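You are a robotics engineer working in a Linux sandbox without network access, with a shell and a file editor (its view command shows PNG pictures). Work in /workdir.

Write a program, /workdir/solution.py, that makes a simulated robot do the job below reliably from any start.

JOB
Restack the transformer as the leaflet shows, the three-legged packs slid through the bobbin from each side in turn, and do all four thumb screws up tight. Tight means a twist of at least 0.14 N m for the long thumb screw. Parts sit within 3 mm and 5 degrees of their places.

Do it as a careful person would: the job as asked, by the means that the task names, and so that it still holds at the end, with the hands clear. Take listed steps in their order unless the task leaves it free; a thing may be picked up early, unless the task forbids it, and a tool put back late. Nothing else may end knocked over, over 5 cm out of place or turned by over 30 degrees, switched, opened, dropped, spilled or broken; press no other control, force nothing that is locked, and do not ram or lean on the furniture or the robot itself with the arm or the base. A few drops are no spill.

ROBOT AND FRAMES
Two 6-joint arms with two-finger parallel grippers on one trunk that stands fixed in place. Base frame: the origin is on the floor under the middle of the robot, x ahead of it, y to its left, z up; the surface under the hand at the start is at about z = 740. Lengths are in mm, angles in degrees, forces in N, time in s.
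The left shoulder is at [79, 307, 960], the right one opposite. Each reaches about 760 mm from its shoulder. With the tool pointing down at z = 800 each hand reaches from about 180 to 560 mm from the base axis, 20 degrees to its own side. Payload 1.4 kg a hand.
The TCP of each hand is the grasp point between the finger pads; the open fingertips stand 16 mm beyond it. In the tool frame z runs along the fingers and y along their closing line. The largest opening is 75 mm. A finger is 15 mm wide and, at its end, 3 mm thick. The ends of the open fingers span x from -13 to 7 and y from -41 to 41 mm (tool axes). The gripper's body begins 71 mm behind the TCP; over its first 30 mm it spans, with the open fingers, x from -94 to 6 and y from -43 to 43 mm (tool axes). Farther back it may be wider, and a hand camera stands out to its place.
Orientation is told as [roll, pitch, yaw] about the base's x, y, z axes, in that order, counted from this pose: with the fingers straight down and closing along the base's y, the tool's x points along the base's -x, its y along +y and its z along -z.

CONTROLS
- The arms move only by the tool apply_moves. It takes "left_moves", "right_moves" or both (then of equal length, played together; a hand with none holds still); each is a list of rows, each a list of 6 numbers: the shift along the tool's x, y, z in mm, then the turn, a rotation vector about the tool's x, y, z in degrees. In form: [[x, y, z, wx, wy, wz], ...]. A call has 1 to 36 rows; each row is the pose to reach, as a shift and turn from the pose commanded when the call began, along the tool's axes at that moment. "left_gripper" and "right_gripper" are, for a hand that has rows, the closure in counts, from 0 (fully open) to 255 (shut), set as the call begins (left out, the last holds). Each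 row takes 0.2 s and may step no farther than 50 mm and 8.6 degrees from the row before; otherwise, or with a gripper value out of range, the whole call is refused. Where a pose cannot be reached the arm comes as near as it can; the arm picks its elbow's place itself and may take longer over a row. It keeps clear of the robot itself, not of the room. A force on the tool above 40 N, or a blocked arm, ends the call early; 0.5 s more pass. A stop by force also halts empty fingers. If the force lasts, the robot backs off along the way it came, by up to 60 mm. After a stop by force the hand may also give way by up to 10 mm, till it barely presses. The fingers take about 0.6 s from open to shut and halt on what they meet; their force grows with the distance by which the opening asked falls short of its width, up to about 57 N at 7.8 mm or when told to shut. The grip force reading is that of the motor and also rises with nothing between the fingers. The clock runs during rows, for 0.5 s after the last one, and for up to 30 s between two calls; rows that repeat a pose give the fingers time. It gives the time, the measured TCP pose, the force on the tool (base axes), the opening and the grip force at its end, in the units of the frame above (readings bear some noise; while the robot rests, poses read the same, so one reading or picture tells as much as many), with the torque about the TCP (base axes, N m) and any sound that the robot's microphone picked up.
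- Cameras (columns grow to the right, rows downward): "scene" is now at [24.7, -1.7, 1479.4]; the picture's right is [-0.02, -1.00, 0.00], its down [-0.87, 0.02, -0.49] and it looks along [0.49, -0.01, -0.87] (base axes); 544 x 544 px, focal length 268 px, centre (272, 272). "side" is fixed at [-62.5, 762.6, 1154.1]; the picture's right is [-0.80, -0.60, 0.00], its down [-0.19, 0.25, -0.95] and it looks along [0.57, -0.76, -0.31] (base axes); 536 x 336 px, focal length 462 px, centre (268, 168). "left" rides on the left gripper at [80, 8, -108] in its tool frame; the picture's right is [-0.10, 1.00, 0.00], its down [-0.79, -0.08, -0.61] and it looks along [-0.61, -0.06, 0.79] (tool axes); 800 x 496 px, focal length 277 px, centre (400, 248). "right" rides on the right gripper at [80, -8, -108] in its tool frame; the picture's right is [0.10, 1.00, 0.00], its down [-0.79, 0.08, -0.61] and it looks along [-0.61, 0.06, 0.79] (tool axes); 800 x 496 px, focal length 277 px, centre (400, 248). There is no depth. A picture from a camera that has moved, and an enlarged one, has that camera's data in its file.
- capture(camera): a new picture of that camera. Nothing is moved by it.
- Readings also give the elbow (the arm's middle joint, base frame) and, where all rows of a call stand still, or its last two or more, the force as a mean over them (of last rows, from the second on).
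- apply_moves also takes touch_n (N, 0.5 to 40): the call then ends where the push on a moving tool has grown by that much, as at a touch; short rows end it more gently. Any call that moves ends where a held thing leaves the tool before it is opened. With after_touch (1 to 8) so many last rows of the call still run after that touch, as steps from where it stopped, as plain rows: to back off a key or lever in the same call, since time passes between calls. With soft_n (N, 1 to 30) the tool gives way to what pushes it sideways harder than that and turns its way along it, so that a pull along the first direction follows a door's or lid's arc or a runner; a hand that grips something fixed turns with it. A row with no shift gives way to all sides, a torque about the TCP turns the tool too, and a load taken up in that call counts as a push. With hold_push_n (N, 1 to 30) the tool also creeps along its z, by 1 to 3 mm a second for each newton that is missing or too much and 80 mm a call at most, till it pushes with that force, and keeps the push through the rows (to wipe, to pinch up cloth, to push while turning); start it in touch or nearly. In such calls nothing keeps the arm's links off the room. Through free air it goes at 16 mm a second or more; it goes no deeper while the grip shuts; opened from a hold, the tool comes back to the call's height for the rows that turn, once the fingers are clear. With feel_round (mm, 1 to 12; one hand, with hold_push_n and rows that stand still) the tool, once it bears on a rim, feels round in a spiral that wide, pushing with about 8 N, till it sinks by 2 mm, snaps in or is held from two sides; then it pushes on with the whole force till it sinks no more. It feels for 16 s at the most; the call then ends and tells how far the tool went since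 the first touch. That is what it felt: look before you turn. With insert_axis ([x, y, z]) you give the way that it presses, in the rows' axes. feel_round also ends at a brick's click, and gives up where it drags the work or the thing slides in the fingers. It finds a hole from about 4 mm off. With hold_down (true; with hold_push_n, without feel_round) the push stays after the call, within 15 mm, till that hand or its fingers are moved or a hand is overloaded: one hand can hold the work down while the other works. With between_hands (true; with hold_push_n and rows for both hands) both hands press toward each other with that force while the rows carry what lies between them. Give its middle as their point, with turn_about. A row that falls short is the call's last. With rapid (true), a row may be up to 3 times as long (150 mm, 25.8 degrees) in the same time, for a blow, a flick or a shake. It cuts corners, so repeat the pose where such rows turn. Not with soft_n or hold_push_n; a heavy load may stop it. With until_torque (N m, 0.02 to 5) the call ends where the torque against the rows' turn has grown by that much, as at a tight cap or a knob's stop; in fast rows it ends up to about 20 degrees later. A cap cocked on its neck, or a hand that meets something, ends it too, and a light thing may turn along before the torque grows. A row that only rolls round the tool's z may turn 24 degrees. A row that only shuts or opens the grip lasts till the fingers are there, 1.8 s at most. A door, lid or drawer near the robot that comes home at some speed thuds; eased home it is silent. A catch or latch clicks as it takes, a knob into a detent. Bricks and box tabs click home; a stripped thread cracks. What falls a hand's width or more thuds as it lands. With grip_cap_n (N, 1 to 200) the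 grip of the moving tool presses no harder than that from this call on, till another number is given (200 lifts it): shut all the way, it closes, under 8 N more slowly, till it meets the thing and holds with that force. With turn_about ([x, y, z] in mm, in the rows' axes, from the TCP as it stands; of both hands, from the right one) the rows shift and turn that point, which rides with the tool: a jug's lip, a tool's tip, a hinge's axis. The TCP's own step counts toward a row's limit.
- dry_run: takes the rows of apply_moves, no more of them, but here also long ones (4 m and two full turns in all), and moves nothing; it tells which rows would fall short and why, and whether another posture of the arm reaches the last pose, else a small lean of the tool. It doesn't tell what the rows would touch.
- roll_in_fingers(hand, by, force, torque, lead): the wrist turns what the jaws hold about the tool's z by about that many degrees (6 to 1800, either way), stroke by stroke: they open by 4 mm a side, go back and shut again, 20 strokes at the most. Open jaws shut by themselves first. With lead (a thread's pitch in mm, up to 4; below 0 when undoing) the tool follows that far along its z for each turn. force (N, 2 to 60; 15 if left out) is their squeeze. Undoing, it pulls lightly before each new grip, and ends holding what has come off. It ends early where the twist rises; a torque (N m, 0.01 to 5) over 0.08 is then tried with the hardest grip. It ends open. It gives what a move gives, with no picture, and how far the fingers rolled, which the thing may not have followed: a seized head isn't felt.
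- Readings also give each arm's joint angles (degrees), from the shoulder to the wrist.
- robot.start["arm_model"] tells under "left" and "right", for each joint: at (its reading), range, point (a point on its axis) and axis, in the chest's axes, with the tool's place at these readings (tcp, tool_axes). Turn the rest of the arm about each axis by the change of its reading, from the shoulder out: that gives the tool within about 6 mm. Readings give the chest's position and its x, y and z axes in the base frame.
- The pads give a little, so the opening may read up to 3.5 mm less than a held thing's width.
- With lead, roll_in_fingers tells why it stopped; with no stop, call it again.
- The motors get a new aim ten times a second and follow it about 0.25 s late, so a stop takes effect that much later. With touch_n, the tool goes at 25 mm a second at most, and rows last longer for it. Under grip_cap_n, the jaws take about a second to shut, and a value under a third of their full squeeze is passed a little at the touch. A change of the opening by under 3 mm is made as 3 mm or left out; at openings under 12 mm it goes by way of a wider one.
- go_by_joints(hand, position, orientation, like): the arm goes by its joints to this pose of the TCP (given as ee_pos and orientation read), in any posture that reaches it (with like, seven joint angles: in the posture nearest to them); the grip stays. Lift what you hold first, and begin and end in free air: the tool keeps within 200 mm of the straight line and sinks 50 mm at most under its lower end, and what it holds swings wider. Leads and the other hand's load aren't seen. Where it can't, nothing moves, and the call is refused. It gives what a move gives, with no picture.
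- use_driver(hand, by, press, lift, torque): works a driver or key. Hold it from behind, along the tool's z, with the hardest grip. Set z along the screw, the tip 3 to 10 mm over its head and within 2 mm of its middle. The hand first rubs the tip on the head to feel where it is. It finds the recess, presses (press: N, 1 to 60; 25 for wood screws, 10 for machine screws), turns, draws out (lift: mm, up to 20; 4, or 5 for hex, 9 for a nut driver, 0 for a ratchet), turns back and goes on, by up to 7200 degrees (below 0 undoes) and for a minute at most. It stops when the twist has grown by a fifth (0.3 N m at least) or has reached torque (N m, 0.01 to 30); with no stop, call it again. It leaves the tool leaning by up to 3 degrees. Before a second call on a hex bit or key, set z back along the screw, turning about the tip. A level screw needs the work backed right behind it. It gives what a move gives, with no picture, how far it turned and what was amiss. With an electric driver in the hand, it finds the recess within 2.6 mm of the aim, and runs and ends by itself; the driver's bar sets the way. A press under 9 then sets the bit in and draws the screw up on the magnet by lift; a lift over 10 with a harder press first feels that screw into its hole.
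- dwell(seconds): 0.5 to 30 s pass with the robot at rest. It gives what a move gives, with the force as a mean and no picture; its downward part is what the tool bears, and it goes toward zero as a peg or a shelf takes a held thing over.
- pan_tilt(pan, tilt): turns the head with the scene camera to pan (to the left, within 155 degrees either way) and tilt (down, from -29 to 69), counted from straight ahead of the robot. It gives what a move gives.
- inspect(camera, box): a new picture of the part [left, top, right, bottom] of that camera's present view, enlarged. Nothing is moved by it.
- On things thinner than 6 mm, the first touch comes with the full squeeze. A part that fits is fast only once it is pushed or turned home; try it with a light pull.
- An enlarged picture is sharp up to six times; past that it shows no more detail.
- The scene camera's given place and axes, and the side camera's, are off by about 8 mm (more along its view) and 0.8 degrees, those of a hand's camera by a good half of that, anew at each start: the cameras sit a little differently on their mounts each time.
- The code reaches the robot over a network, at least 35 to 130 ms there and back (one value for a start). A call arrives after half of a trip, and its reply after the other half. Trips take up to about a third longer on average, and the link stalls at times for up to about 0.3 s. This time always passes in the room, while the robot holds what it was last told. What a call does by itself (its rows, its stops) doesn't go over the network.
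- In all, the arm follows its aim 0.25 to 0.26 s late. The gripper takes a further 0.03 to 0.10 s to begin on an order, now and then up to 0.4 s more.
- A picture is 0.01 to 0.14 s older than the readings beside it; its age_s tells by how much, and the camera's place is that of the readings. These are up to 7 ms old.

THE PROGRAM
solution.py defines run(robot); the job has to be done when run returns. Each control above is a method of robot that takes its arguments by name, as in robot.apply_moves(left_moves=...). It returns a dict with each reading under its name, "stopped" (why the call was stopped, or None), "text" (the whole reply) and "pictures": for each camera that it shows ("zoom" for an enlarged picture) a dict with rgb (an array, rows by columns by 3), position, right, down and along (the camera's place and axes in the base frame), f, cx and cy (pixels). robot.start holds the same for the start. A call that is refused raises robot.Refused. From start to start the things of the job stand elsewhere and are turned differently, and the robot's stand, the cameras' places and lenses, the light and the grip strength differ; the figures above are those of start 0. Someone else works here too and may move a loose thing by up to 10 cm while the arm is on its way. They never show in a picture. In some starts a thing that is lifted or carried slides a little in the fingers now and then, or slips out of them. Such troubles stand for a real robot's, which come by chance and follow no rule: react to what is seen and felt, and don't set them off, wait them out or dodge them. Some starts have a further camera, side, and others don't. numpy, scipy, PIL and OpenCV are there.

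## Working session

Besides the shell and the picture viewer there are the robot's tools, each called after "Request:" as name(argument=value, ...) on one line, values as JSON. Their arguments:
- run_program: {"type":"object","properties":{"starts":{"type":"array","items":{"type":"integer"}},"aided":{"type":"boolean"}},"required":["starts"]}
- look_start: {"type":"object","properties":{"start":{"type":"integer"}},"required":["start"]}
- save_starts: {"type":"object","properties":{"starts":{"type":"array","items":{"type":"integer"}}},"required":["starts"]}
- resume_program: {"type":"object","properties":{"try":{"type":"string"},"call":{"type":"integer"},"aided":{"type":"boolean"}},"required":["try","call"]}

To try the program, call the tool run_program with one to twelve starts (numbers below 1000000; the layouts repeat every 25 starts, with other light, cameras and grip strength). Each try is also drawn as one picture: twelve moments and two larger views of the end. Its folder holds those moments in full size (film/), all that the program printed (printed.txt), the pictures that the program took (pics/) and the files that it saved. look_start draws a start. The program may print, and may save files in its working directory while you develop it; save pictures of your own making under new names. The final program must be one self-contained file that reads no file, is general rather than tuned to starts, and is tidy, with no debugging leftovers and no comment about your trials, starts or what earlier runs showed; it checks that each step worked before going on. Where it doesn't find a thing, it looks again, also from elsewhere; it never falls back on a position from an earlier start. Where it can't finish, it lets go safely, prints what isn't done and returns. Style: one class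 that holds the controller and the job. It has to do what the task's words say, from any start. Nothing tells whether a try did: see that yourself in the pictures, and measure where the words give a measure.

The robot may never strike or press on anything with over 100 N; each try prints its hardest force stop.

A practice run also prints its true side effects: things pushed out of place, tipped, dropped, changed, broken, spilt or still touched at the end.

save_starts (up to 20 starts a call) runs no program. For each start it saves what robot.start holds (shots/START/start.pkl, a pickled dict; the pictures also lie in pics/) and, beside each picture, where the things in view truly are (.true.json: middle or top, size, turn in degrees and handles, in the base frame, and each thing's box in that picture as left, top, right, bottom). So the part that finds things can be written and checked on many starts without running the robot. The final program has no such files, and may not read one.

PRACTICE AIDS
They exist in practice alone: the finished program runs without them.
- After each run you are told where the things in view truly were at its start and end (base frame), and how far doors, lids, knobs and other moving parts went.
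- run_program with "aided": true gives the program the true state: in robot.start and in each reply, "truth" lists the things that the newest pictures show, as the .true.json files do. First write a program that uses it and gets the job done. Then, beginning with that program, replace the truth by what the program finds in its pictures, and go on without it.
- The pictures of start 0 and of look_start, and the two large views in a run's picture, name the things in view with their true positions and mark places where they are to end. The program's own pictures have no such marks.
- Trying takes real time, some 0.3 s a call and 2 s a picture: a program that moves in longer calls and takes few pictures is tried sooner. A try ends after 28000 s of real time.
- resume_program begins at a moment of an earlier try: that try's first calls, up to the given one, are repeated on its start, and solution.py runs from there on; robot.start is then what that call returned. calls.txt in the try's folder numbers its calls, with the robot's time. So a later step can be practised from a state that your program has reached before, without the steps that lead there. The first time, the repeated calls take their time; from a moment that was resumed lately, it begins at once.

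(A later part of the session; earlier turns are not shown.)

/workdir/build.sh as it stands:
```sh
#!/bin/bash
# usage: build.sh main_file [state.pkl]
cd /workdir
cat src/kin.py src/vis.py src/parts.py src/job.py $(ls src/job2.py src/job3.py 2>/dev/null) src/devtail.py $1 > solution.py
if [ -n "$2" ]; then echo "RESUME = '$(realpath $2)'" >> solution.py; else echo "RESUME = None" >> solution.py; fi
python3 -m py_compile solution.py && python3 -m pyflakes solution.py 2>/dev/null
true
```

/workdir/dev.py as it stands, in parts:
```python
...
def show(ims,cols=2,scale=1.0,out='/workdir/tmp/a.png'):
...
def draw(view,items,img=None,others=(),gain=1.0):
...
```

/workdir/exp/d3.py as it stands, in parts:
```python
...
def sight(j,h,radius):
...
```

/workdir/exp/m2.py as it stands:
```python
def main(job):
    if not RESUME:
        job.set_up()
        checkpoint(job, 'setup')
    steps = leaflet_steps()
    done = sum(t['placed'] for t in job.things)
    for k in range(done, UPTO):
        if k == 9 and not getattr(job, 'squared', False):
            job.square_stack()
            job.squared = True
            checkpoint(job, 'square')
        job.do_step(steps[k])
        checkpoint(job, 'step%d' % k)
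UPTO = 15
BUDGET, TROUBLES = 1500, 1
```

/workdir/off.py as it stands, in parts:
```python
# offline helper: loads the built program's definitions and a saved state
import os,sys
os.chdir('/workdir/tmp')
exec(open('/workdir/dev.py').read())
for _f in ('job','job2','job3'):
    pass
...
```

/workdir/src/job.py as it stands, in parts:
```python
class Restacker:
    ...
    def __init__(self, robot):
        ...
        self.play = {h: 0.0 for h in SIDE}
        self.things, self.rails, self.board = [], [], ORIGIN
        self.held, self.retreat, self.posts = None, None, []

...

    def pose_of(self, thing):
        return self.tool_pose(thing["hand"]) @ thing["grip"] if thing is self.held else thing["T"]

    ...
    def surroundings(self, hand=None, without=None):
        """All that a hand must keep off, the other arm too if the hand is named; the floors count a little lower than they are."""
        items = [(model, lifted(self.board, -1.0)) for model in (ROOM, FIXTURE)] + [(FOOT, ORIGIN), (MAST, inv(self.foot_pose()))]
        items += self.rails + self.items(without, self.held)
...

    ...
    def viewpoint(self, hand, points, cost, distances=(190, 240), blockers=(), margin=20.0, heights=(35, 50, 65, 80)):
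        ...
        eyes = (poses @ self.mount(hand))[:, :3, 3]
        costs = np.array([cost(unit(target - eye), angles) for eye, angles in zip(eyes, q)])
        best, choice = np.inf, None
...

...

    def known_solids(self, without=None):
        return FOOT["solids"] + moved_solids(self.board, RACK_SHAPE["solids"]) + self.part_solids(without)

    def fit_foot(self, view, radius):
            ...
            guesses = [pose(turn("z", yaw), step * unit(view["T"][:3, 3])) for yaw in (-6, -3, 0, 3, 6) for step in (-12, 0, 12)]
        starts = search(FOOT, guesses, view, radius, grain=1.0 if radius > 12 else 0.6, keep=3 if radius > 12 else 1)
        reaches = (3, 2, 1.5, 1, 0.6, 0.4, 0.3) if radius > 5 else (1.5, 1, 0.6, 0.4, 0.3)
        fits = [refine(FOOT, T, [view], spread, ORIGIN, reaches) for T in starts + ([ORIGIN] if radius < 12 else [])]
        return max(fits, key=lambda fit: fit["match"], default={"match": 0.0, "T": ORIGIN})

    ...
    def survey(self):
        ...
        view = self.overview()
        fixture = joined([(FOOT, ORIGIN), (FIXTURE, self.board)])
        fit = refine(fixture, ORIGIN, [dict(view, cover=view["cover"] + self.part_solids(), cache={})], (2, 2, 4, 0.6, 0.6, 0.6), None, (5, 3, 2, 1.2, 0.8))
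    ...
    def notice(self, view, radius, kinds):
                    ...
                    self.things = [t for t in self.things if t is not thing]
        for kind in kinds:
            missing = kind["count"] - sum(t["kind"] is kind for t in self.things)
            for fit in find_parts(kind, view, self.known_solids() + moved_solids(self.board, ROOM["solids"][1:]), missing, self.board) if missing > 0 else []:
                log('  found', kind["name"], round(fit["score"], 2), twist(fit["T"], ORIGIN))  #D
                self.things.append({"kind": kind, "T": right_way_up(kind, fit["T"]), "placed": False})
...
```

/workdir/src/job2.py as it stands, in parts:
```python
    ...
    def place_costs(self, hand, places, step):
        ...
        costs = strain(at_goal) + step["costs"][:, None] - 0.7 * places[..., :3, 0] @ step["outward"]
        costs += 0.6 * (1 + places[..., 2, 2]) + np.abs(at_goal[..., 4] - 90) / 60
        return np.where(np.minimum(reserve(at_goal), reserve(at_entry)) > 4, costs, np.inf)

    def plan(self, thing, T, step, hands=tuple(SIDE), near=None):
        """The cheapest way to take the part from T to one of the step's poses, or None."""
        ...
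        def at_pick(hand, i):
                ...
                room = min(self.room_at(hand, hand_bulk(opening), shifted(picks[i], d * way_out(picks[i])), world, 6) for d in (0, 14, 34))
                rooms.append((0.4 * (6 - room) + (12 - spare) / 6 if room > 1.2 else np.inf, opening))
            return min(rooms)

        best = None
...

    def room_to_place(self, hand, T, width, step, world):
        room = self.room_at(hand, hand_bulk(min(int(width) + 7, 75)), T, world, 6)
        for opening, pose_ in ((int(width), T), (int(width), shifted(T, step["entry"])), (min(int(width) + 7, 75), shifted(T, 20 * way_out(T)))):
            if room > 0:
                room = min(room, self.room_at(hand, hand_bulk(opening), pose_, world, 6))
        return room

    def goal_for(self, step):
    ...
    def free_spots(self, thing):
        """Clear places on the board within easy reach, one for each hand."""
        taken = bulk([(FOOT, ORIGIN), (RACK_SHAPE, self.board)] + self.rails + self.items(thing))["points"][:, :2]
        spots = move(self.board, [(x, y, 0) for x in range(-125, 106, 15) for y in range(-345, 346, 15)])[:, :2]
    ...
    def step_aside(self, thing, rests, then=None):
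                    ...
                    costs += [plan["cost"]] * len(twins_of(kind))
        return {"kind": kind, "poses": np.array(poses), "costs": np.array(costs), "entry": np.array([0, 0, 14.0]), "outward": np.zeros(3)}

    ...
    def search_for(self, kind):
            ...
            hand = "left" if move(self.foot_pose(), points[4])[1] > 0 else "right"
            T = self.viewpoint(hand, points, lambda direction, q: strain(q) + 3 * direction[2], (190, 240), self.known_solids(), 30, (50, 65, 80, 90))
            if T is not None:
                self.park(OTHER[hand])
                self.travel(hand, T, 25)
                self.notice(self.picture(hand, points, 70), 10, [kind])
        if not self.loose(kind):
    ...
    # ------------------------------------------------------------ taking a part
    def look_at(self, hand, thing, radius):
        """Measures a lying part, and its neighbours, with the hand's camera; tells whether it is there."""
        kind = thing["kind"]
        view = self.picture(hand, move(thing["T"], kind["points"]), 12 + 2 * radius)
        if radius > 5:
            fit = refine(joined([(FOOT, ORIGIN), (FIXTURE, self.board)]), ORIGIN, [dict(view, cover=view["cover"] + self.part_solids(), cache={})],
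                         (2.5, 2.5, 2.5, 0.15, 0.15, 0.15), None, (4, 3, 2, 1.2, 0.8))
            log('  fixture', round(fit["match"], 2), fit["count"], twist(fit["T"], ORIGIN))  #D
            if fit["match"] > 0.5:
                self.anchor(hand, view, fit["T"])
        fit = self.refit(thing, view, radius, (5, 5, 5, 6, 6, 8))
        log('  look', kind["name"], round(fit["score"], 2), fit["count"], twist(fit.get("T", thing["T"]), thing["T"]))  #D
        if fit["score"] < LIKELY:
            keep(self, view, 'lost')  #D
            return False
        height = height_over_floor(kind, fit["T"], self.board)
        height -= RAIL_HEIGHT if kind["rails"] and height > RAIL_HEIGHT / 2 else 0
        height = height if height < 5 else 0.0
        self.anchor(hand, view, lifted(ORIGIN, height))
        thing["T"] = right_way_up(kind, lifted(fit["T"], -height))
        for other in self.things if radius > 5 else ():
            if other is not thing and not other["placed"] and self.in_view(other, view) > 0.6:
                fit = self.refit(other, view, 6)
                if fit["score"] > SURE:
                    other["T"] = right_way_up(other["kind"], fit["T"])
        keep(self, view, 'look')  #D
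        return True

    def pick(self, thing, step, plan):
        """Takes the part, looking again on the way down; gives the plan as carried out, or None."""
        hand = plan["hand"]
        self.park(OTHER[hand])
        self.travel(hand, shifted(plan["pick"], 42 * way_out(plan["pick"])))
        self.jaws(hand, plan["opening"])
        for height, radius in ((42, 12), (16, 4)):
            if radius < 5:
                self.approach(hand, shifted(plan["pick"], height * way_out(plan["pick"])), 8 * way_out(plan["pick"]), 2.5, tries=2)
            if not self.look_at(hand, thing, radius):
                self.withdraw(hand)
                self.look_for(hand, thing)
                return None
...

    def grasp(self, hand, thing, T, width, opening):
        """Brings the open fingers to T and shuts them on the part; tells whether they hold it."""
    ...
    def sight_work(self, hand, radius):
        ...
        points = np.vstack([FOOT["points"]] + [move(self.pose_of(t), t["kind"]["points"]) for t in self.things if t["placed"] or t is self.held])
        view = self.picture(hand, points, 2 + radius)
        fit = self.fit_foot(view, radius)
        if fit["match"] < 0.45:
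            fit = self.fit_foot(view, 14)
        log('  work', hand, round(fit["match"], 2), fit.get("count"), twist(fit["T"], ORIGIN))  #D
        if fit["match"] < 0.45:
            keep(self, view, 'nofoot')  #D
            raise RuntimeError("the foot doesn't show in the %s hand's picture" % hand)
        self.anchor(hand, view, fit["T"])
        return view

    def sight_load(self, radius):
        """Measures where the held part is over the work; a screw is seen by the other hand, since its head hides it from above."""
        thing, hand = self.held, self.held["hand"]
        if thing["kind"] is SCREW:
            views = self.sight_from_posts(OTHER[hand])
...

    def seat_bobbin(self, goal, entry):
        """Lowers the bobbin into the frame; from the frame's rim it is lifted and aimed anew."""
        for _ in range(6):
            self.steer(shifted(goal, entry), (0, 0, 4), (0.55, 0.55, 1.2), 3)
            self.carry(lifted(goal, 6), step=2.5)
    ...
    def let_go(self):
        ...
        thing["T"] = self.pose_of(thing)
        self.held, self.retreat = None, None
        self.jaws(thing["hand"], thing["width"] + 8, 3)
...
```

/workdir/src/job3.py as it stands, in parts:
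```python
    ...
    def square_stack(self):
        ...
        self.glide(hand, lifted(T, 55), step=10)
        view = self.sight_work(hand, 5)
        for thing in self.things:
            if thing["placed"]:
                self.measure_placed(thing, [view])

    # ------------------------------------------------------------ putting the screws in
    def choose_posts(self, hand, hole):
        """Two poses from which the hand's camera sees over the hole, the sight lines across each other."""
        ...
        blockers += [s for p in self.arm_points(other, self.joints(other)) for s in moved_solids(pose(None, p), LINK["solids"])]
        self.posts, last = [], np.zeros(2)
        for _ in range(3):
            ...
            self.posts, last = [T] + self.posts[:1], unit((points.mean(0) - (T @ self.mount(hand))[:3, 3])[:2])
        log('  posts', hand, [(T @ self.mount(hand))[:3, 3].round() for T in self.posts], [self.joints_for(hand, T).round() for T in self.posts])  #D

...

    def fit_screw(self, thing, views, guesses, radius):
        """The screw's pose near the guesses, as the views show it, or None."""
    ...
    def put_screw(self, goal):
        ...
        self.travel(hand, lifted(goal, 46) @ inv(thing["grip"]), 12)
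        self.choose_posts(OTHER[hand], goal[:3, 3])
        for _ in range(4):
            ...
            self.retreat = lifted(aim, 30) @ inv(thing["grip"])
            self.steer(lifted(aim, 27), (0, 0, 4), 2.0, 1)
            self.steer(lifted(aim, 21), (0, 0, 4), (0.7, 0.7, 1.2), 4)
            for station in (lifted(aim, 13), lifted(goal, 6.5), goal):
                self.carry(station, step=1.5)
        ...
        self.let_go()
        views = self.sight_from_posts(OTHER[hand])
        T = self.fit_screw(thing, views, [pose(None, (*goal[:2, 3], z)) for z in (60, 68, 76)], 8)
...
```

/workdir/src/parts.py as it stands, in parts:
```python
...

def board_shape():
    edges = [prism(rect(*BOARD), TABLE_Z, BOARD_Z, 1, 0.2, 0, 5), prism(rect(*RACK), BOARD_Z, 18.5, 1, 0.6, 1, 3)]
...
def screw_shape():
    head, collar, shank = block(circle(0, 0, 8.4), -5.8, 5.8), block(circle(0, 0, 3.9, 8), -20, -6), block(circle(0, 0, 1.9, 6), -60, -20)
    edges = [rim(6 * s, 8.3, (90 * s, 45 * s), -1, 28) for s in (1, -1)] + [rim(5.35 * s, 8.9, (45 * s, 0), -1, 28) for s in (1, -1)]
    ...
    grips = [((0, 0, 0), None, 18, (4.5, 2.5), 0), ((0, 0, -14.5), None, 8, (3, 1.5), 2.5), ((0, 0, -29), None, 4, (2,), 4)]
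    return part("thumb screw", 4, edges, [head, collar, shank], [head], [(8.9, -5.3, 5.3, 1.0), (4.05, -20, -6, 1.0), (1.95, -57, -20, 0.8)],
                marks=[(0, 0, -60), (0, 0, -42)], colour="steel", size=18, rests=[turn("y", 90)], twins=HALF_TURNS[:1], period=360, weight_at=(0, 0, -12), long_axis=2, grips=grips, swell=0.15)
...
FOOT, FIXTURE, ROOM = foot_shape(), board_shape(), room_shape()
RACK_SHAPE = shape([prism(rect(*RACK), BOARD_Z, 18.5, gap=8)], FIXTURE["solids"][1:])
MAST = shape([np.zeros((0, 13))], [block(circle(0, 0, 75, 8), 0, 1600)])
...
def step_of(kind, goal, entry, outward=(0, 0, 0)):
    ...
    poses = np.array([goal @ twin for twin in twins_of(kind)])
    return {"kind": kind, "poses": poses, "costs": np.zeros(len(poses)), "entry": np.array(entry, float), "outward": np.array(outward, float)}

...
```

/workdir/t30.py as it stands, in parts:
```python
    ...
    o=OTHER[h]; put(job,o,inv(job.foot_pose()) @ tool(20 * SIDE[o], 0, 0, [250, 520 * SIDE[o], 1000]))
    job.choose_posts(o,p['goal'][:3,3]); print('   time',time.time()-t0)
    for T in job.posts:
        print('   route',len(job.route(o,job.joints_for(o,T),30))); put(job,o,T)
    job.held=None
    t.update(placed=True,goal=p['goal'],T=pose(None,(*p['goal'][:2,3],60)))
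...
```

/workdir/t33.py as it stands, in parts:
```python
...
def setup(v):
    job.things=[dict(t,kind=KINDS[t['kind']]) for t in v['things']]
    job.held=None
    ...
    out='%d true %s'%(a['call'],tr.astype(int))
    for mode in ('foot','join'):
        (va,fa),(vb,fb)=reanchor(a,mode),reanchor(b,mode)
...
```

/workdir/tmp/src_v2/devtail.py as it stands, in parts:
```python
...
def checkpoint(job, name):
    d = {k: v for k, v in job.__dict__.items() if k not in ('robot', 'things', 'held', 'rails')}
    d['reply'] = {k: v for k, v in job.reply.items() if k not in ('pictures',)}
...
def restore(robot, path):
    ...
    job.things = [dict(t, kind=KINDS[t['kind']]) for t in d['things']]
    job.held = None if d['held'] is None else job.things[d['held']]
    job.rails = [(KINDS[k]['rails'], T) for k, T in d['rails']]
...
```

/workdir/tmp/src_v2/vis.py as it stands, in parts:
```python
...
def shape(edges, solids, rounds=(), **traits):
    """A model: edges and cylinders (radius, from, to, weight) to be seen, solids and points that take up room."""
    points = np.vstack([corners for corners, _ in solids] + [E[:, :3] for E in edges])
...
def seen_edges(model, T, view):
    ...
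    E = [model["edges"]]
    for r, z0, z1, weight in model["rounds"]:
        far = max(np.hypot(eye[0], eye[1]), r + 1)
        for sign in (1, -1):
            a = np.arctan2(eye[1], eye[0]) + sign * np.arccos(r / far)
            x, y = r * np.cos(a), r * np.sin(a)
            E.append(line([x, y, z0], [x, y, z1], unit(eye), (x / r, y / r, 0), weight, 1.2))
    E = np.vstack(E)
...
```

View /workdir/tmp/a.png

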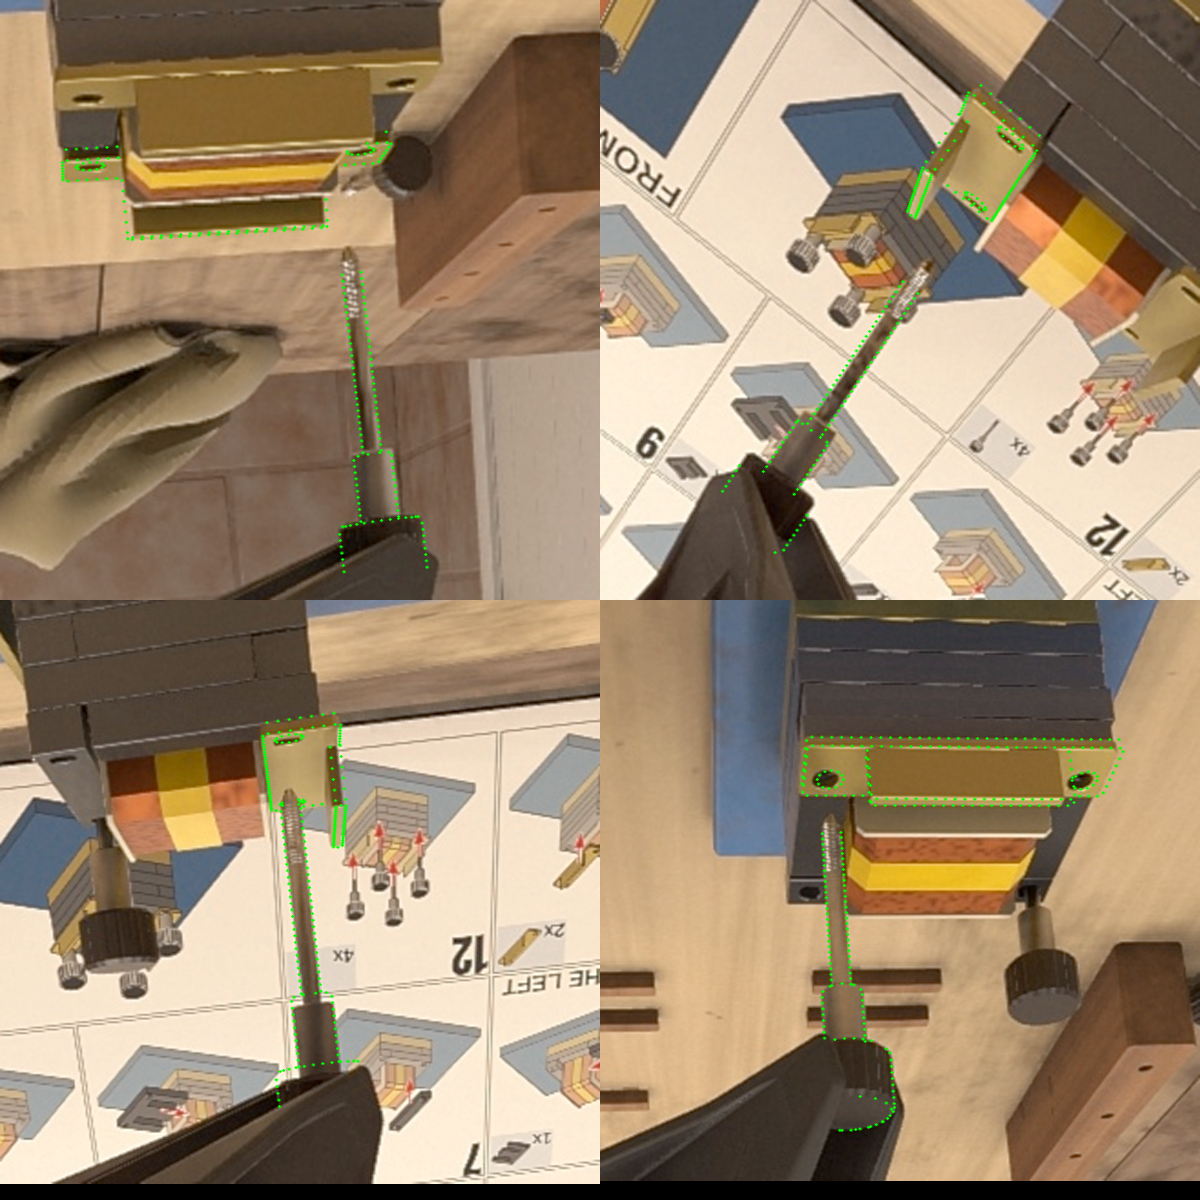

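```bash
cd /workdir && python3 - <<'EOF'
s=open('src/vis.py').read()
s=s.replace('''    for r, z0, z1, weight in model["rounds"]:
        far = max(np.hypot(eye[0], eye[1]), r + 1)
        for sign in (1, -1):
            a = np.arctan2(eye[1], eye[0]) + sign * np.arccos(r / far)
            x, y = r * np.cos(a), r * np.sin(a)
            E.append(line([x, y, z0], [x, y, z1], unit(eye), (x / r, y / r, 0), weight, 1.2))''','''    for r0, z0, r1, z1, weight in model["rounds"]:
        tangent = (r0 + (r1 - r0) * (eye[2] - z0) / (z1 - z0)) / max(np.hypot(eye[0], eye[1]), 1)
        for sign in (1, -1) if abs(tangent) < 0.95 else ():
            out = turn("z", bearing(eye) + sign * np.degrees(np.arccos(tangent)))[:, 0]
            E.append(line(r0 * out + [0, 0, z0], r1 * out + [0, 0, z1], unit(eye), out, weight, min(1.2, (z1 - z0) / 6)))''')
s=s.replace("A model: edges and cylinders (radius, from, to, weight) to be seen","A model: edges and cones (radius and height at both ends, weight) to be seen")
open('src/vis.py','w').write(s)

s=open('src/parts.py').read()
s=s.replace('[(8.9, -5.3, 5.3, 1.0), (4.05, -20, -6, 1.0), (1.95, -57, -20, 0.8)],','\n                [(8.9, -5.3, 8.9, 5.3, 1.0), (4.05, -20, 4.05, -6, 1.0), (1.95, -57, 1.95, -20, 0.8), (0.45, -60, 1.85, -57.2, 1.0)],')
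s=s.replace('block(circle(0, 0, 1.9, 6), -60, -20)','block(circle(0, 0, 1.9, 6), -57, -20)')
s=s.replace('''def board_shape():''','''def stack_shape():
    """The foot with the squared stack on it."""
    outline = rect(-32.92, 32.92, -27.42, 27.42)
    return shape([FOOT["edges"], prism(outline, 0, STACK_Z - 0.15, 1, 0, 0.7)], [block(outline, PLATE_Z, STACK_Z), FOOT["solids"][-1]])


def board_shape():''')
s=s.replace('''RACK_SHAPE = shape(''','''STACK = stack_shape()
RACK_SHAPE = shape(''')
open('src/parts.py','w').write(s)

s=open('src/job.py').read()
s=s.replace("self.things, self.rails, self.board = [], [], ORIGIN","self.things, self.rails, self.board, self.work = [], [], ORIGIN, FOOT")
s=s.replace("[(FOOT, ORIGIN), (MAST,","[(self.work, ORIGIN), (MAST,")
s=s.replace('return FOOT["solids"] + moved_solids(self.board, RACK_SHAPE','return self.work["solids"] + moved_solids(self.board, RACK_SHAPE')
s=s.replace("starts = search(FOOT, guesses, view, radius","starts = search(self.work, guesses, view, radius")
s=s.replace("fits = [refine(FOOT, T, [view], spread, ORIGIN, reaches)","fits = [refine(self.work, T, [view], spread, ORIGIN, reaches)")
s=s.replace("fixture = joined([(FOOT, ORIGIN), (FIXTURE, self.board)])","fixture = joined([(self.work, ORIGIN), (FIXTURE, self.board)])")
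s=s.replace('''        for kind in kinds:
            missing''','''        for kind in kinds:
            if self.work is STACK and kind["rails"]:
                continue
            missing''')
open('src/job.py','w').write(s)

s=open('src/job2.py').read()
s=s.replace('''        view = self.picture(hand, points, 2 + radius)
        fit = self.fit_foot(view, radius)
        if fit["match"] < 0.45:
            fit = self.fit_foot(view, 14)
        log('  work', hand, round(fit["match"], 2), fit.get("count"), twist(fit["T"], ORIGIN))  #D
        if fit["match"] < 0.45:
            keep(self, view, 'nofoot')  #D
            raise RuntimeError("the foot doesn't show in the %s hand's picture" % hand)
        self.anchor(hand, view, fit["T"])
        return view
''','''        view = self.picture(hand, points, 2 + radius)
        fit = self.fit_foot(view, radius)
        if fit["match"] < 0.5:
            fit = max(fit, self.fit_foot(view, 14), key=lambda item: item["match"])
        log('  work', hand, round(fit["match"], 2), fit.get("count"), twist(fit["T"], ORIGIN))  #D
        if fit["match"] > 0.3 and np.linalg.norm(fit["T"][:3, 3]) > 1.2:
            self.anchor(hand, view, fit["T"])
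            fit = self.fit_foot(view, 4)
            log('   again', round(fit["match"], 2), fit.get("count"), twist(fit["T"], ORIGIN))  #D
        if fit["match"] < 0.42:
            keep(self, view, 'nofoot')  #D
            raise RuntimeError("the foot doesn't show in the %s hand's picture" % hand)
        self.anchor(hand, view, fit["T"])
        return view
''')
s=s.replace("taken = bulk([(FOOT, ORIGIN),","taken = bulk([(self.work, ORIGIN),")
s=s.replace('''        costs += 0.6 * (1 + places[..., 2, 2]) + np.abs(at_goal[..., 4] - 90) / 60
''','''        costs += 0.6 * (1 + places[..., 2, 2]) + np.abs(at_goal[..., 4] - 90) / 60
        if step["entry"][2] > 20:
            costs += 5 * np.maximum(SIDE[hand] * places[..., 1, 2] + 0.25, 0)
''')
s=s.replace('''                rooms.append((0.4 * (6 - room) + (12 - spare) / 6 if room > 1.2 else np.inf, opening))
            return min(rooms)
''','''                rooms.append((0.4 * (6 - room) + (12 - spare) / 6 if room > 1.2 else np.inf, opening))
            return min(rooms)[0] + 1.5 * self.screened(hand, picks[i], thing["kind"], T), min(rooms)[1]
''')
s=s.replace('''    def room_to_place(self''','''    def screened(self, hand, pick, kind, T):
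        """The share of a part at T that the rack or the work hides from the hand's camera over its grip."""
        eye = (shifted(pick, 30 * way_out(pick)) @ self.mount(hand))[:3, 3]
        return hidden(move(T, kind["points"][::4]), eye, self.work["solids"] + moved_solids(self.board, RACK_SHAPE["solids"])).mean()

    def room_to_place(self''')
a=s.index('    def look_at(self'); b=s.index('    def grasp(self')
s=s[:a]+'''    def look_at(self, hand, thing, radius):
        """Measures a lying part, and its neighbours, with the hand's camera; tells whether it is there, or hidden as it should be."""
        kind = thing["kind"]
        view = self.picture(hand, move(thing["T"], kind["points"]), 12 + 2 * radius)
        screened = self.in_view(thing, view) < 0.3
        if radius > 5 or screened:
            fit = refine(joined([(self.work, ORIGIN), (FIXTURE, self.board)]), ORIGIN, [dict(view, cover=view["cover"] + self.part_solids(), cache={})],
                         (2.5, 2.5, 2.5, 0.15, 0.15, 0.15), None, (4, 3, 2, 1.2, 0.8))
            log('  fixture', round(fit["match"], 2), fit["count"], twist(fit["T"], ORIGIN))  #D
            if fit["match"] > 0.42:
                self.anchor(hand, view, fit["T"])
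        if screened:
            keep(self, view, 'screened')  #D
            return True
        fit = self.refit(thing, view, radius, (4, 4, 3, 6, 6, 8))
        log('  look', kind["name"], round(fit["score"], 2), fit["count"], twist(fit.get("T", thing["T"]), thing["T"]))  #D
        if fit["score"] < (LIKELY if radius > 5 else LIKELY - 0.08):
            keep(self, view, 'lost')  #D
            return False
        height = height_over_floor(kind, fit["T"], self.board)
        height -= RAIL_HEIGHT if kind["rails"] and height > RAIL_HEIGHT / 2 else 0
        height = height if height < 5 else 0.0
        self.anchor(hand, view, lifted(ORIGIN, height))
        thing["T"] = right_way_up(kind, lifted(fit["T"], -height))
        for other in self.things if radius > 5 else ():
            if other is not thing and not other["placed"] and self.in_view(other, view) > 0.6:
                fit = self.refit(other, view, 6)
                if fit["score"] > SURE:
                    other["T"] = right_way_up(other["kind"], fit["T"])
        keep(self, view, 'look')  #D
        return True

    def view_from_above(self, hand, points):
        """Brings the hand's camera to where it sees the points from above; tells whether there is such a place."""
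        T = self.viewpoint(hand, points, lambda direction, q: strain(q) + 3 * direction[2], (190, 240), self.known_solids()[:2] + moved_solids(self.board, RACK_SHAPE["solids"]), 30, (50, 65, 80, 90))
        if T is not None:
            self.park(OTHER[hand])
            self.travel(hand, T, 25)
        return T is not None

    def pick(self, thing, step, plan):
        """Takes the part, looking again on the way down; gives the plan as carried out, or None."""
        hand, kind = plan["hand"], thing["kind"]
        self.park(OTHER[hand])
        if self.screened(hand, plan["pick"], kind, thing["T"]) > 0.4 and self.view_from_above(hand, move(thing["T"], kind["points"][::4])):
            if not self.look_at(hand, thing, 12):
                return self.look_for(hand, thing)
            plan = self.plan(thing, thing["T"], step, (hand,), plan["pick"])
            if plan is None:
                return None
        self.travel(hand, shifted(plan["pick"], 42 * way_out(plan["pick"])))
        self.jaws(hand, plan["opening"])
        for height, radius in ((42, 12), (16, 4)):
            if radius < 5:
                self.approach(hand, shifted(plan["pick"], height * way_out(plan["pick"])), 8 * way_out(plan["pick"]), 2.5, tries=2)
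            if not self.look_at(hand, thing, radius):
                self.withdraw(hand)
                return self.look_for(hand, thing)
            earlier, plan = plan, self.plan(thing, thing["T"], step, (hand,), plan["pick"])
            if plan is None or np.linalg.norm(twist(plan["pick"], earlier["pick"])) > (25 if radius > 5 else 12):
                return self.withdraw(hand)
            if plan["opening"] != earlier["opening"]:
                self.jaws(hand, plan["opening"])
        if not self.grasp(hand, thing, plan["pick"], plan["width"], plan["opening"]):
            return None
        self.glide(hand, shifted(plan["pick"], 35 * way_out(plan["pick"])), step=8)
        self.measure_grip(self.picture(hand, move(self.pose_of(thing), kind["points"]), 12))
        return plan

'''+s[b:]
s=s.replace('''            T = self.viewpoint(hand, points, lambda direction, q: strain(q) + 3 * direction[2], (190, 240), self.known_solids(), 30, (50, 65, 80, 90))
            if T is not None:
                self.park(OTHER[hand])
                self.travel(hand, T, 25)
                self.notice(''','''            if self.view_from_above(hand, points):
                self.notice(''')
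s=s.replace('self.known_solids()[:2] + moved_solids(self.board, RACK_SHAPE["solids"]), 30','self.fixed_solids(), 30')
s=s.replace('self.work["solids"] + moved_solids(self.board, RACK_SHAPE["solids"])).mean()','self.fixed_solids()).mean()')
s=s.replace('''    def seat_bobbin(self, goal, entry):''','''    def side_step(self, point, outward):
        """A run-up from above and from one side, by which the play in the first joint of the holding arm is taken up."""
        shoulder = move(inv(self.foot_pose()), [60, 300 * SIDE[self.held["hand"]], 0])
        across = unit(np.cross([0, 0, 1], point - shoulder))
        return 5 * np.copysign(1, across @ outward) * across + [0, 0, 3]

    def seat_bobbin(self, goal, entry):''')
s=s.replace("self.steer(shifted(goal, entry), (0, 0, 4), (0.55, 0.55, 1.2), 3)","self.steer(shifted(goal, entry), self.side_step(goal[:3, 3], (1, 0, 0)), (0.55, 0.55, 1.2), 3)")
open('src/job2.py','w').write(s)

s=open('src/job.py').read()
s=s.replace('''    def known_solids(self, without=None):
        return self.work["solids"] + moved_solids(self.board, RACK_SHAPE["solids"]) + self.part_solids(without)''','''    def fixed_solids(self):
        return self.work["solids"] + moved_solids(self.board, RACK_SHAPE["solids"])

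    def known_solids(self, without=None):
        return self.fixed_solids() + self.part_solids(without)''')
open('src/job.py','w').write(s)

s=open('src/job3.py').read()
s=s.replace('''        view = self.sight_work(hand, 5)
        for thing in self.things:
            if thing["placed"]:
                self.measure_placed(thing, [view])
''','''        self.things, self.work = [t for t in self.things if not t["kind"]["rails"]], STACK
        view = self.sight_work(hand, 5)
        self.measure_placed(next(t for t in self.things if t["kind"] is BOBBIN), [view])
''')
a=s.index('        self.posts, last = [], np.zeros(2)'); b=s.index("        log('  posts'")
s=s[:a]+'''        self.posts, last = [], {"direction": np.zeros(2), "q": self.joints(hand)}

        def cost(direction, q):
            parallel = (unit(direction[:2]) @ last["direction"]) ** 2
            return strain(q) + 0.7 / (1.05 - parallel) + 10 * (direction[2] + 0.62) ** 2 + np.abs(q - last["q"]).max() / 120

        for _ in range(3):
            T = self.viewpoint(hand, points, cost, (190, 240, 310), blockers, 32, (18, 28, 38, 48))
            if T is None:
                raise RuntimeError("the %s hand's camera can't get a view of the stack" % hand)
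            self.posts = [T] + self.posts[:1]
            last.update(direction=unit((points.mean(0) - (T @ self.mount(hand))[:3, 3])[:2]), q=self.joints_for(hand, T))
'''+s[b:]
s=s.replace('''            self.steer(lifted(aim, 27), (0, 0, 4), 2.0, 1)
            self.steer(lifted(aim, 21), (0, 0, 4), (0.7, 0.7, 1.2), 4)
            for station''','''            run_up = self.side_step(goal[:3, 3], (goal[0, 3], 0, 0))
            if not (self.steer(lifted(aim, 30), run_up, 2.2, 2) and self.steer(lifted(aim, 21.5), run_up, (0.75, 0.75, 1.3), 4)):
                continue
            for station''')
open('src/job3.py','w').write(s)

s=open('src/job.py').read()
s=s.replace('''        costs = np.array([cost(unit(target - eye), angles) for eye, angles in zip(eyes, q)])''','''        costs = np.array([cost(unit(target - eye), angles) + np.linalg.norm(target - eye) / 200 for eye, angles in zip(eyes, q)])''')
open('src/job.py','w').write(s)

s=open('src/devtail.py').read()
s=s.replace("if k not in ('robot', 'things', 'held', 'rails')}","if k not in ('robot', 'things', 'held', 'rails', 'work')}")
s=s.replace("    job.held = None if d['held']","    job.work = FOOT\n    if d.get('squared'):\n        job.work, job.things = STACK, [t for t in job.things if not t['kind']['rails']]\n    job.held = None if d['held']")
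open('src/devtail.py','w').write(s)
s=open('exp/m2.py').read()
s=s.replace("done = sum(t['placed'] for t in job.things)","done = sum(t['placed'] for t in job.things) + 8 * (job.work is STACK)")
open('exp/m2.py','w').write(s)
s=open('t33.py').read()
s=s.replace("for t in v['things']]","for t in v['things'] if not KINDS[t['kind']]['rails']]").replace("('foot','join')","('foot',)")
open('t33.py','w').write(s)
EOF
python3 t33.py; python3 t30.py | sed 's/np.float64//g; s/array//g'
```

```text
416 true [ 23 -22  83] | 0.55 0.66 [2.1 0.1 2.9] br 0.40 [ 1.3  0.2 -0.2]
423 true [ 24 -18  76] | 0.65 0.57 [ 0.5 -0.7  2.6] br 0.40 [ 1.5  0.3 -0. ]
430 true [ 27 -22  64] | 0.57 0.65 [ 0.3 -0.2  1.1] br 0.41 [ 0.7 -0.4 -0.3]
437 true [ 27 -23  68] | 0.65 0.58 [0.  0.3 0.7] br 0.44 [ 0.3 -0.8 -1.1]
444 true [ 28 -21  69] | 0.56 0.63 [0.9 0.3 0.3] br 0.39 [-1.1 -1.1 -0.8]
449 true [ 27 -21  68] | 0.63 0.53 [ 0.5 -0.5  0.5] br 0.40 [-1.4 -1.2 -0.6]
454 true [ 31 -22  80] | 0.54 0.65 [ 1.2 -0.6  0.4] br 0.40 [ 1.7 -1.1 -0.8]
459 true [ 28 -21  75] | 0.66 0.58 [ 1.3 -1.1 -1. ] br 0.40 [ 1.6 -1.2 -1.1]
466 true [ 29 -22  70] | 0.57 0.66 [ 1.4 -0.   1.5] br 0.38 [ 2.1 -1.3 -0.4]
473 true [ 28 -24  71] | 0.62 0.57 [ 1.5 -0.2  0.6] br 0.25 [-1.6 -1.3 -0.7]
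478 true [ 29 -23  69] | 0.54 0.62 [ 0.  -0.8  0.2] br 0.26 [-0.6  0.1 -1.1]
485 true [ 29 -22  69] | 0.62 0.56 [ 1.7 -0.6  0.4] br 0.25 [-0.1 -0.1 -1. ]
493 true [ 28 -22  32] | 0.53 0.63 [ 0.6 -0.5 -0.3] br 0.23 [-1.3  0.2 -0.2]
549 true [-30  19  91] | 0.56 0.62 [0.7 0.5 1.4] br 0.43 [-0.5 -1.2  0.9]
554 true [-28  21  76] | 0.64 0.59 [ 0.1 -0.1  1.2] br 0.43 [-0.7 -1.5  1.2]
558 true [-27  20  70] | 0.56 0.63 [-0.1  0.3 -0.9] br 0.45 [-0.3 -0.4  0. ]
562 true [-29  24  70] | 0.64 0.60 [ 0.1 -0.   1.6] br 0.39 [-0.8 -1.5  1. ]
569 true [-28  22  70] | 0.59 0.64 [ 0.6 -0.4  0.1] br 0.41 [-0.7 -1.4  1.1]
577 true [-27  22  32] | 0.66 0.59 [-1.  -0.1 -0. ] br 0.40 [ 0.2  0.9 -0.6]
[   0 c 402 t 529 cpu   1]   options [(7.9), (5.6), (7.9)]
11 True right 5.6 0.6 z axis [ 0.46 -0.27 -0.85] x [ 0.73 -0.42  0.53]
[   2 c 402 t 529 cpu   2]   posts left [([-31., 274., 143.]), ([-194.,   62.,  121.])] [([ -3.,  29.,  91.,  42., 145.,  65.]), ([-60.,  44., 123., -48.,  37.,  70.])]
   time 1.384070873260498
   route 1Traceback (most recent call last):
  File "/workdir/t30.py", line 20, in <module>
    print('   route',len(job.route(o,job.joints_for(o,T),30))); put(job,o,T)
                         ~~~~~~~~~^^^^^^^^^^^^^^^^^^^^^^^^^^
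  File "jobs", line 252, in route
RuntimeError: no free way for the left hand
```

```bash
cd /workdir && cat > t34.py <<'EOF'
exec(open('/workdir/t33.py').read().split('for a,b in zip')[0])
ims=[]
for a,b in zip(V[::2],V[1::2]):
    if a['call'] not in (554,): continue
    setup(a)
    thing=[t for t in job.things if t['kind'] is SCREW and np.linalg.norm(t['T'][:2,3])<60 and not t['placed']][0]
    (va,fa),(vb,fb)=reanchor(a,'foot'),reanchor(b,'foot')
    for v in (va,vb):
        c=crop(v,np.array([0,0,12.]),62,job.part_solids())
        k=900/max(c['rgb'].shape[:2]); c=dict(c,rgb=cv2.resize(c['rgb'],None,fx=k,fy=k,interpolation=cv2.INTER_CUBIC),f=c['f']*k,c=(c['c']+.5)*k-.5)
        ims.append(draw(c,[(STACK,ORIGIN)],gain=1.5))
show(ims,2)
EOF
python3 t34.py
```

```text
(no output)
```

View /workdir/tmp/a.png

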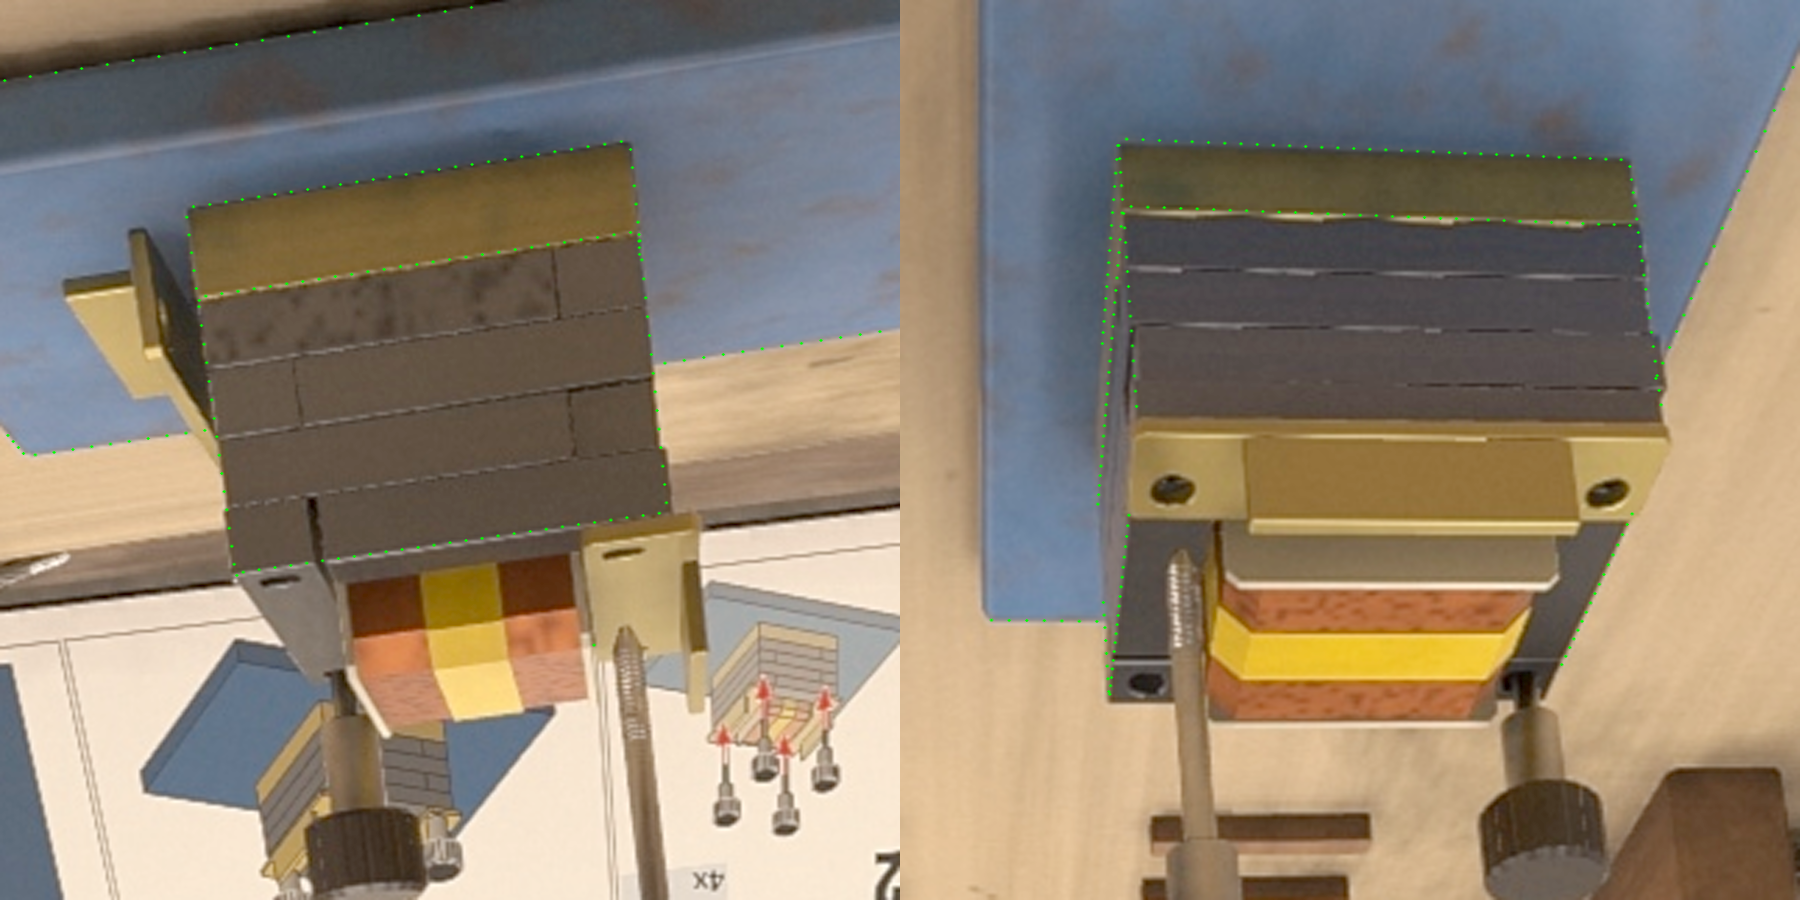

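```bash
cd /workdir && python3 - <<'EOF'
s=open('src/job3.py').read()
a=s.index('    def choose_posts('); b=s.index('    def fit_screw(')
s=s[:a]+'''    def post_watcher(self, hand, hole):
        """Sets the hand's camera where it sees over the hole, across the scene camera's line of sight."""
        other = OTHER[hand]
        points = np.array([(*hole[:2], z) for z in range(37, 100, 6)] + [(x, y, PLATE_Z + 1) for x in (-47, 47) for y in (-67, 67)])
        blockers = self.known_solids(self.held) + self.arm_solids(other, self.tool_pose(other)) + self.arm_solids(other, lifted(self.tool_pose(other), -25))
        ahead = unit((hole - self.scene_pose[:3, 3])[:2])

        def cost(direction, q):
            return strain(q) + 1 / (1.02 - (unit(direction[:2]) @ ahead) ** 2) + 10 * (direction[2] + 0.62) ** 2

        T = self.viewpoint(hand, points, cost, (190, 240, 310), blockers, 35, (22, 30, 38, 48))
        if T is None:
            raise RuntimeError("the %s hand's camera can't get a view of the stack" % hand)
        log('  post', hand, (T @ self.mount(hand))[:3, 3].round(), self.joints_for(hand, T).round())  #D
        self.travel(hand, T, 25)

    def two_views(self, hand):
        """The work as the hand's camera and the scene camera see it."""
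        view = self.picture("scene", np.array([(0, 0, 30.0)]))
        fit = refine(self.work, ORIGIN, [crop(view, ORIGIN[:3, 3], 130, self.part_solids())], (2, 2, 0.3, 0.05, 0.05, 0.5), None, (3, 2, 1.2, 0.8, 0.6))
        log('  scene', round(fit["match"], 2), fit["count"], twist(fit["T"], ORIGIN))  #D
        view["T"] = inv(fit["T"]) @ view["T"]
        return [self.sight_work(hand, 8), view]

'''+s[b:]
s=s.replace('self.choose_posts(OTHER[hand], goal[:3, 3])','self.post_watcher(OTHER[hand], goal[:3, 3])').replace('self.sight_from_posts(','self.two_views(')
s=s.replace("self.steer(lifted(aim, 21.5), run_up, (0.75, 0.75, 1.3), 4)","self.steer(lifted(aim, 22.5), run_up, (0.85, 0.85, 1.6), 4)")
s=s.replace("self.steer(lifted(aim, 30), run_up, 2.2, 2)","self.steer(lifted(aim, 31), run_up, 2.5, 2)")
open('src/job3.py','w').write(s)
s=open('src/job2.py').read()
s=s.replace('self.sight_from_posts(','self.two_views(')
s=s.replace('''        if step["entry"][2] > 20:
            costs += 5 * np.maximum(SIDE[hand] * places[..., 1, 2] + 0.25, 0)
''','''        if step["watched"]:
            costs += 9 * np.maximum(SIDE[hand] * places[..., 1, 2] + 0.55, 0)
''')
s=s.replace('''    def room_to_place(self, hand, T, width, step, world):
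''','''    def room_to_place(self, hand, T, width, step, world):
        """The hand's clearance as it lets go at T; none if it hides from the scene camera what that has to watch."""
        if step["watched"]:
            shank = step["poses"][0, :3, 3] - [(0, 0, depth) for depth in (40, 30, 20, 10)]
            if hidden(shank, self.scene_pose[:3, 3], self.arm_solids(hand, shifted(T, step["entry"]))).any():
                return 0.0
''')
s=s.replace('''"entry": np.array([0, 0, 14.0]), "outward": np.zeros(3)}''','''"entry": np.array([0, 0, 14.0]), "outward": np.zeros(3), "watched": False}''')
open('src/job2.py','w').write(s)
s=open('src/parts.py').read()
s=s.replace('''"outward": np.array(outward, float)}''','''"outward": np.array(outward, float),
            "watched": kind is SCREW}''')
open('src/parts.py','w').write(s)
s=open('src/job.py').read()
s=s.replace("self.held, self.retreat, self.posts = None, None, []","self.held, self.retreat = None, None")
s=s.replace('''    def pose_of(self, thing):''','''    def arm_solids(self, hand, T):
        """The solids of the hand, its fingers near shut, and of its arm, with the tool at T."""
        links = [(corners + p, planes - np.outer(planes[:, :3] @ p, [0, 0, 0, 1]))
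                 for p in self.arm_points(hand, self.joints_for(hand, T)) for corners, planes in LINK["solids"]]
        return moved_solids(T, hand_shape(HEAD_WIDTH)["solids"]) + links

    def pose_of(self, thing):''')
open('src/job.py','w').write(s)
s=open('t30.py').read()
a=s.index("    job.choose_posts"); b=s.index("    job.held=None")
s=s[:a]+"    job.travel=lambda hand,T,m: (print('   route',len(job.route(hand,job.joints_for(hand,T),m))),put(job,hand,T))\n    job.post_watcher(o,p['goal'][:3,3]); print('  ',G[:3,2],job.joints_for(h,G).round())\n"+s[b:]
open('t30.py','w').write(s)
EOF
python3 t30.py | sed 's/np.float64//g; s/array//g'
```

```text
[   0 c 402 t 529 cpu   1]   options [(7.9), (6.3)]
[   4 c 402 t 529 cpu   4]   options [(7.9), (6.3), (6.9), (3.8), (7.5)]
11 False right 2.8 4.1 z axis [ 0.38  0.66 -0.65] x [-0.33 -0.56 -0.76]
[   4 c 402 t 529 cpu   5]   options [(7.9), (0.9)]
[   4 c 402 t 529 cpu   5]   post right [ -22. -257.  238.] [ 19.  11. 105.  31.  59. -90.]
   route 1
   [ 0.69 -0.69 -0.24] [-27.  41. 117. -52. 107.   3.]
[   5 c 402 t 529 cpu   5]   options [(6.0), (10.3)]
[   8 c 402 t 529 cpu   8]   options [(6.0), (10.3), (7.0), (7.6)]
12 True right 6.0 3.3 z axis [-0.15  0.58 -0.8 ] x [-0.2   0.78  0.6 ]
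[   8 c 402 t 529 cpu   8]   post left [-53. 202. 194.] [-23.   9. 121.  17. 117.  88.]
   route 1
   [-0.15  0.58 -0.8 ] [ 24.  60.  55.  58.  52. 104.]
[   8 c 402 t 529 cpu   9]   options []
[  13 c 402 t 529 cpu  13]   options [(7.6)]
13 False right 6.6 4.7 z axis [ 0.19  0.37 -0.91] x [-0.46 -0.78 -0.42]
[  13 c 402 t 529 cpu  13]   options [(1.1)]
[  13 c 402 t 529 cpu  13]   post right [ -16. -188.  277.] [ 30.  21.  84.  45.  71. -85.]
   route 1
   [ 0.66 -0.66 -0.37] [-21.  35. 118. -37. 111.   8.]
```

```bash
cd /workdir && cat > lg.sh <<'EOF'
#!/bin/bash
# usage: lg.sh RUN [grep-pattern] : compact log
grep -v "^ \|Trace\|^<" /workdir/runs/$1/log.txt | sed 's/np.float64//g; s/array//g; s/ cpu *[0-9]*\]/]/; s/  */ /g' | grep -E "${2:-.}" | cut -c1-${W:-170}
EOF
chmod +x lg.sh; sed -i 's/^BUDGET, TROUBLES.*/BUDGET, TROUBLES = 1800, 1/' exp/m2.py; ./build.sh exp/m2.py runs/019_start0/state_0402_step10.pkl
```

```text
(no output)
```

Request:
resume_program(try="019_start0", call=402, aided=true)

```text
start 0: the program ran to its end; ended at 716 s after 124 calls; force stops 0; side effects: tf screw0 is still touched; picture: runs/021_start0/film.png
truly, at the start (base frame, mm): wound bobbin middle [403.0, 68.0, 779.0], turned -15.0 degrees; straight core pack middle [415.0, 285.0, 763.0], turned -90.0 degrees; three-legged core pack middle [415.0, -135.0, 763.0], turned -90.0 degrees; straight core pack middle [415.0, -225.0, 763.0], turned -90.0 degrees; three-legged core pack middle [415.0, 195.0, 763.0], turned 90.0 degrees; straight core pack middle [520.0, 285.0, 763.0], turned -90.0 degrees; three-legged core pack middle [520.0, -135.0, 763.0], turned -90.0 degrees; straight core pack middle [520.0, -225.0, 763.0], turned -90.0 degrees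; three-legged core pack middle [520.0, 195.0, 763.0], turned 90.0 degrees; clamp bracket middle [506.0, -349.0, 759.0], turned -158.0 degrees; clamp bracket middle [526.0, 440.0, 754.0], turned 172.0 degrees; long thumb screw middle [669.0, -81.0, 753.0], turned 0.0 degrees; long thumb screw middle [645.0, -159.0, 758.0], turned -40.0 degrees; long thumb screw middle [659.0, -13.0, 754.0], turned -26.0 degrees; long thumb screw middle [588.0, -223.0, 758.0], turned -163.0 degrees; transformer parts board middle [500.0, 30.0, 766.0], turned -90.0 degrees
truly, at the end (base frame, mm): wound bobbin middle [510.0, 30.0, 791.0], turned 90.0 degrees; straight core pack middle [510.0, 52.0, 778.0], turned -90.0 degrees; three-legged core pack middle [510.0, 25.0, 778.0], turned -90.0 degrees; straight core pack middle [510.0, 8.0, 786.0], turned -90.0 degrees; three-legged core pack middle [510.0, 35.0, 786.0], turned 90.0 degrees; straight core pack middle [511.0, 52.0, 794.0], turned -90.0 degrees; three-legged core pack middle [510.0, 25.0, 794.0], turned -90.0 degrees; straight core pack middle [510.0, 7.0, 802.0], turned -90.0 degrees; three-legged core pack middle [510.0, 35.0, 802.0], turned 90.0 degrees; clamp bracket middle [509.0, 6.0, 813.0], turned -91.0 degrees; clamp bracket middle [494.0, 67.0, 771.0], turned -86.0 degrees; long thumb screw middle [483.0, 51.0, 866.0], turned 150.0 degrees; long thumb screw middle [538.0, 8.0, 806.0], turned 119.0 degrees; long thumb screw middle [588.0, -223.0, 758.0], turned -163.0 degrees; transformer foot middle [510.0, 30.0, 763.0], turned -90.0 degrees; transformer parts board middle [500.0, 30.0, 766.0], turned -90.0 degrees
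nts}, **options)
    ~~~~~~~~~^^^^^^^^^^^^^^^^^^^^^^^^^^^^^^^^^^^^^^^^^^^^^^^^^^^^^^^^^^^^^^^^^^^^^^^^^^^^^^^^^^^^^^^^^^^^^^^
  File "solution.py", line 912, in send
    self.reply = self.robot.apply_moves(**{hand + "_moves": rows}, **options)
                 ~~~~~~~~~~~~~~~~~~~~~~^^^^^^^^^^^^^^^^^^^^^^^^^^^^^^^^^^^^^^
  File "solution.py", line 1935, in call
    raise Enough()
<run_path>.Enough
```

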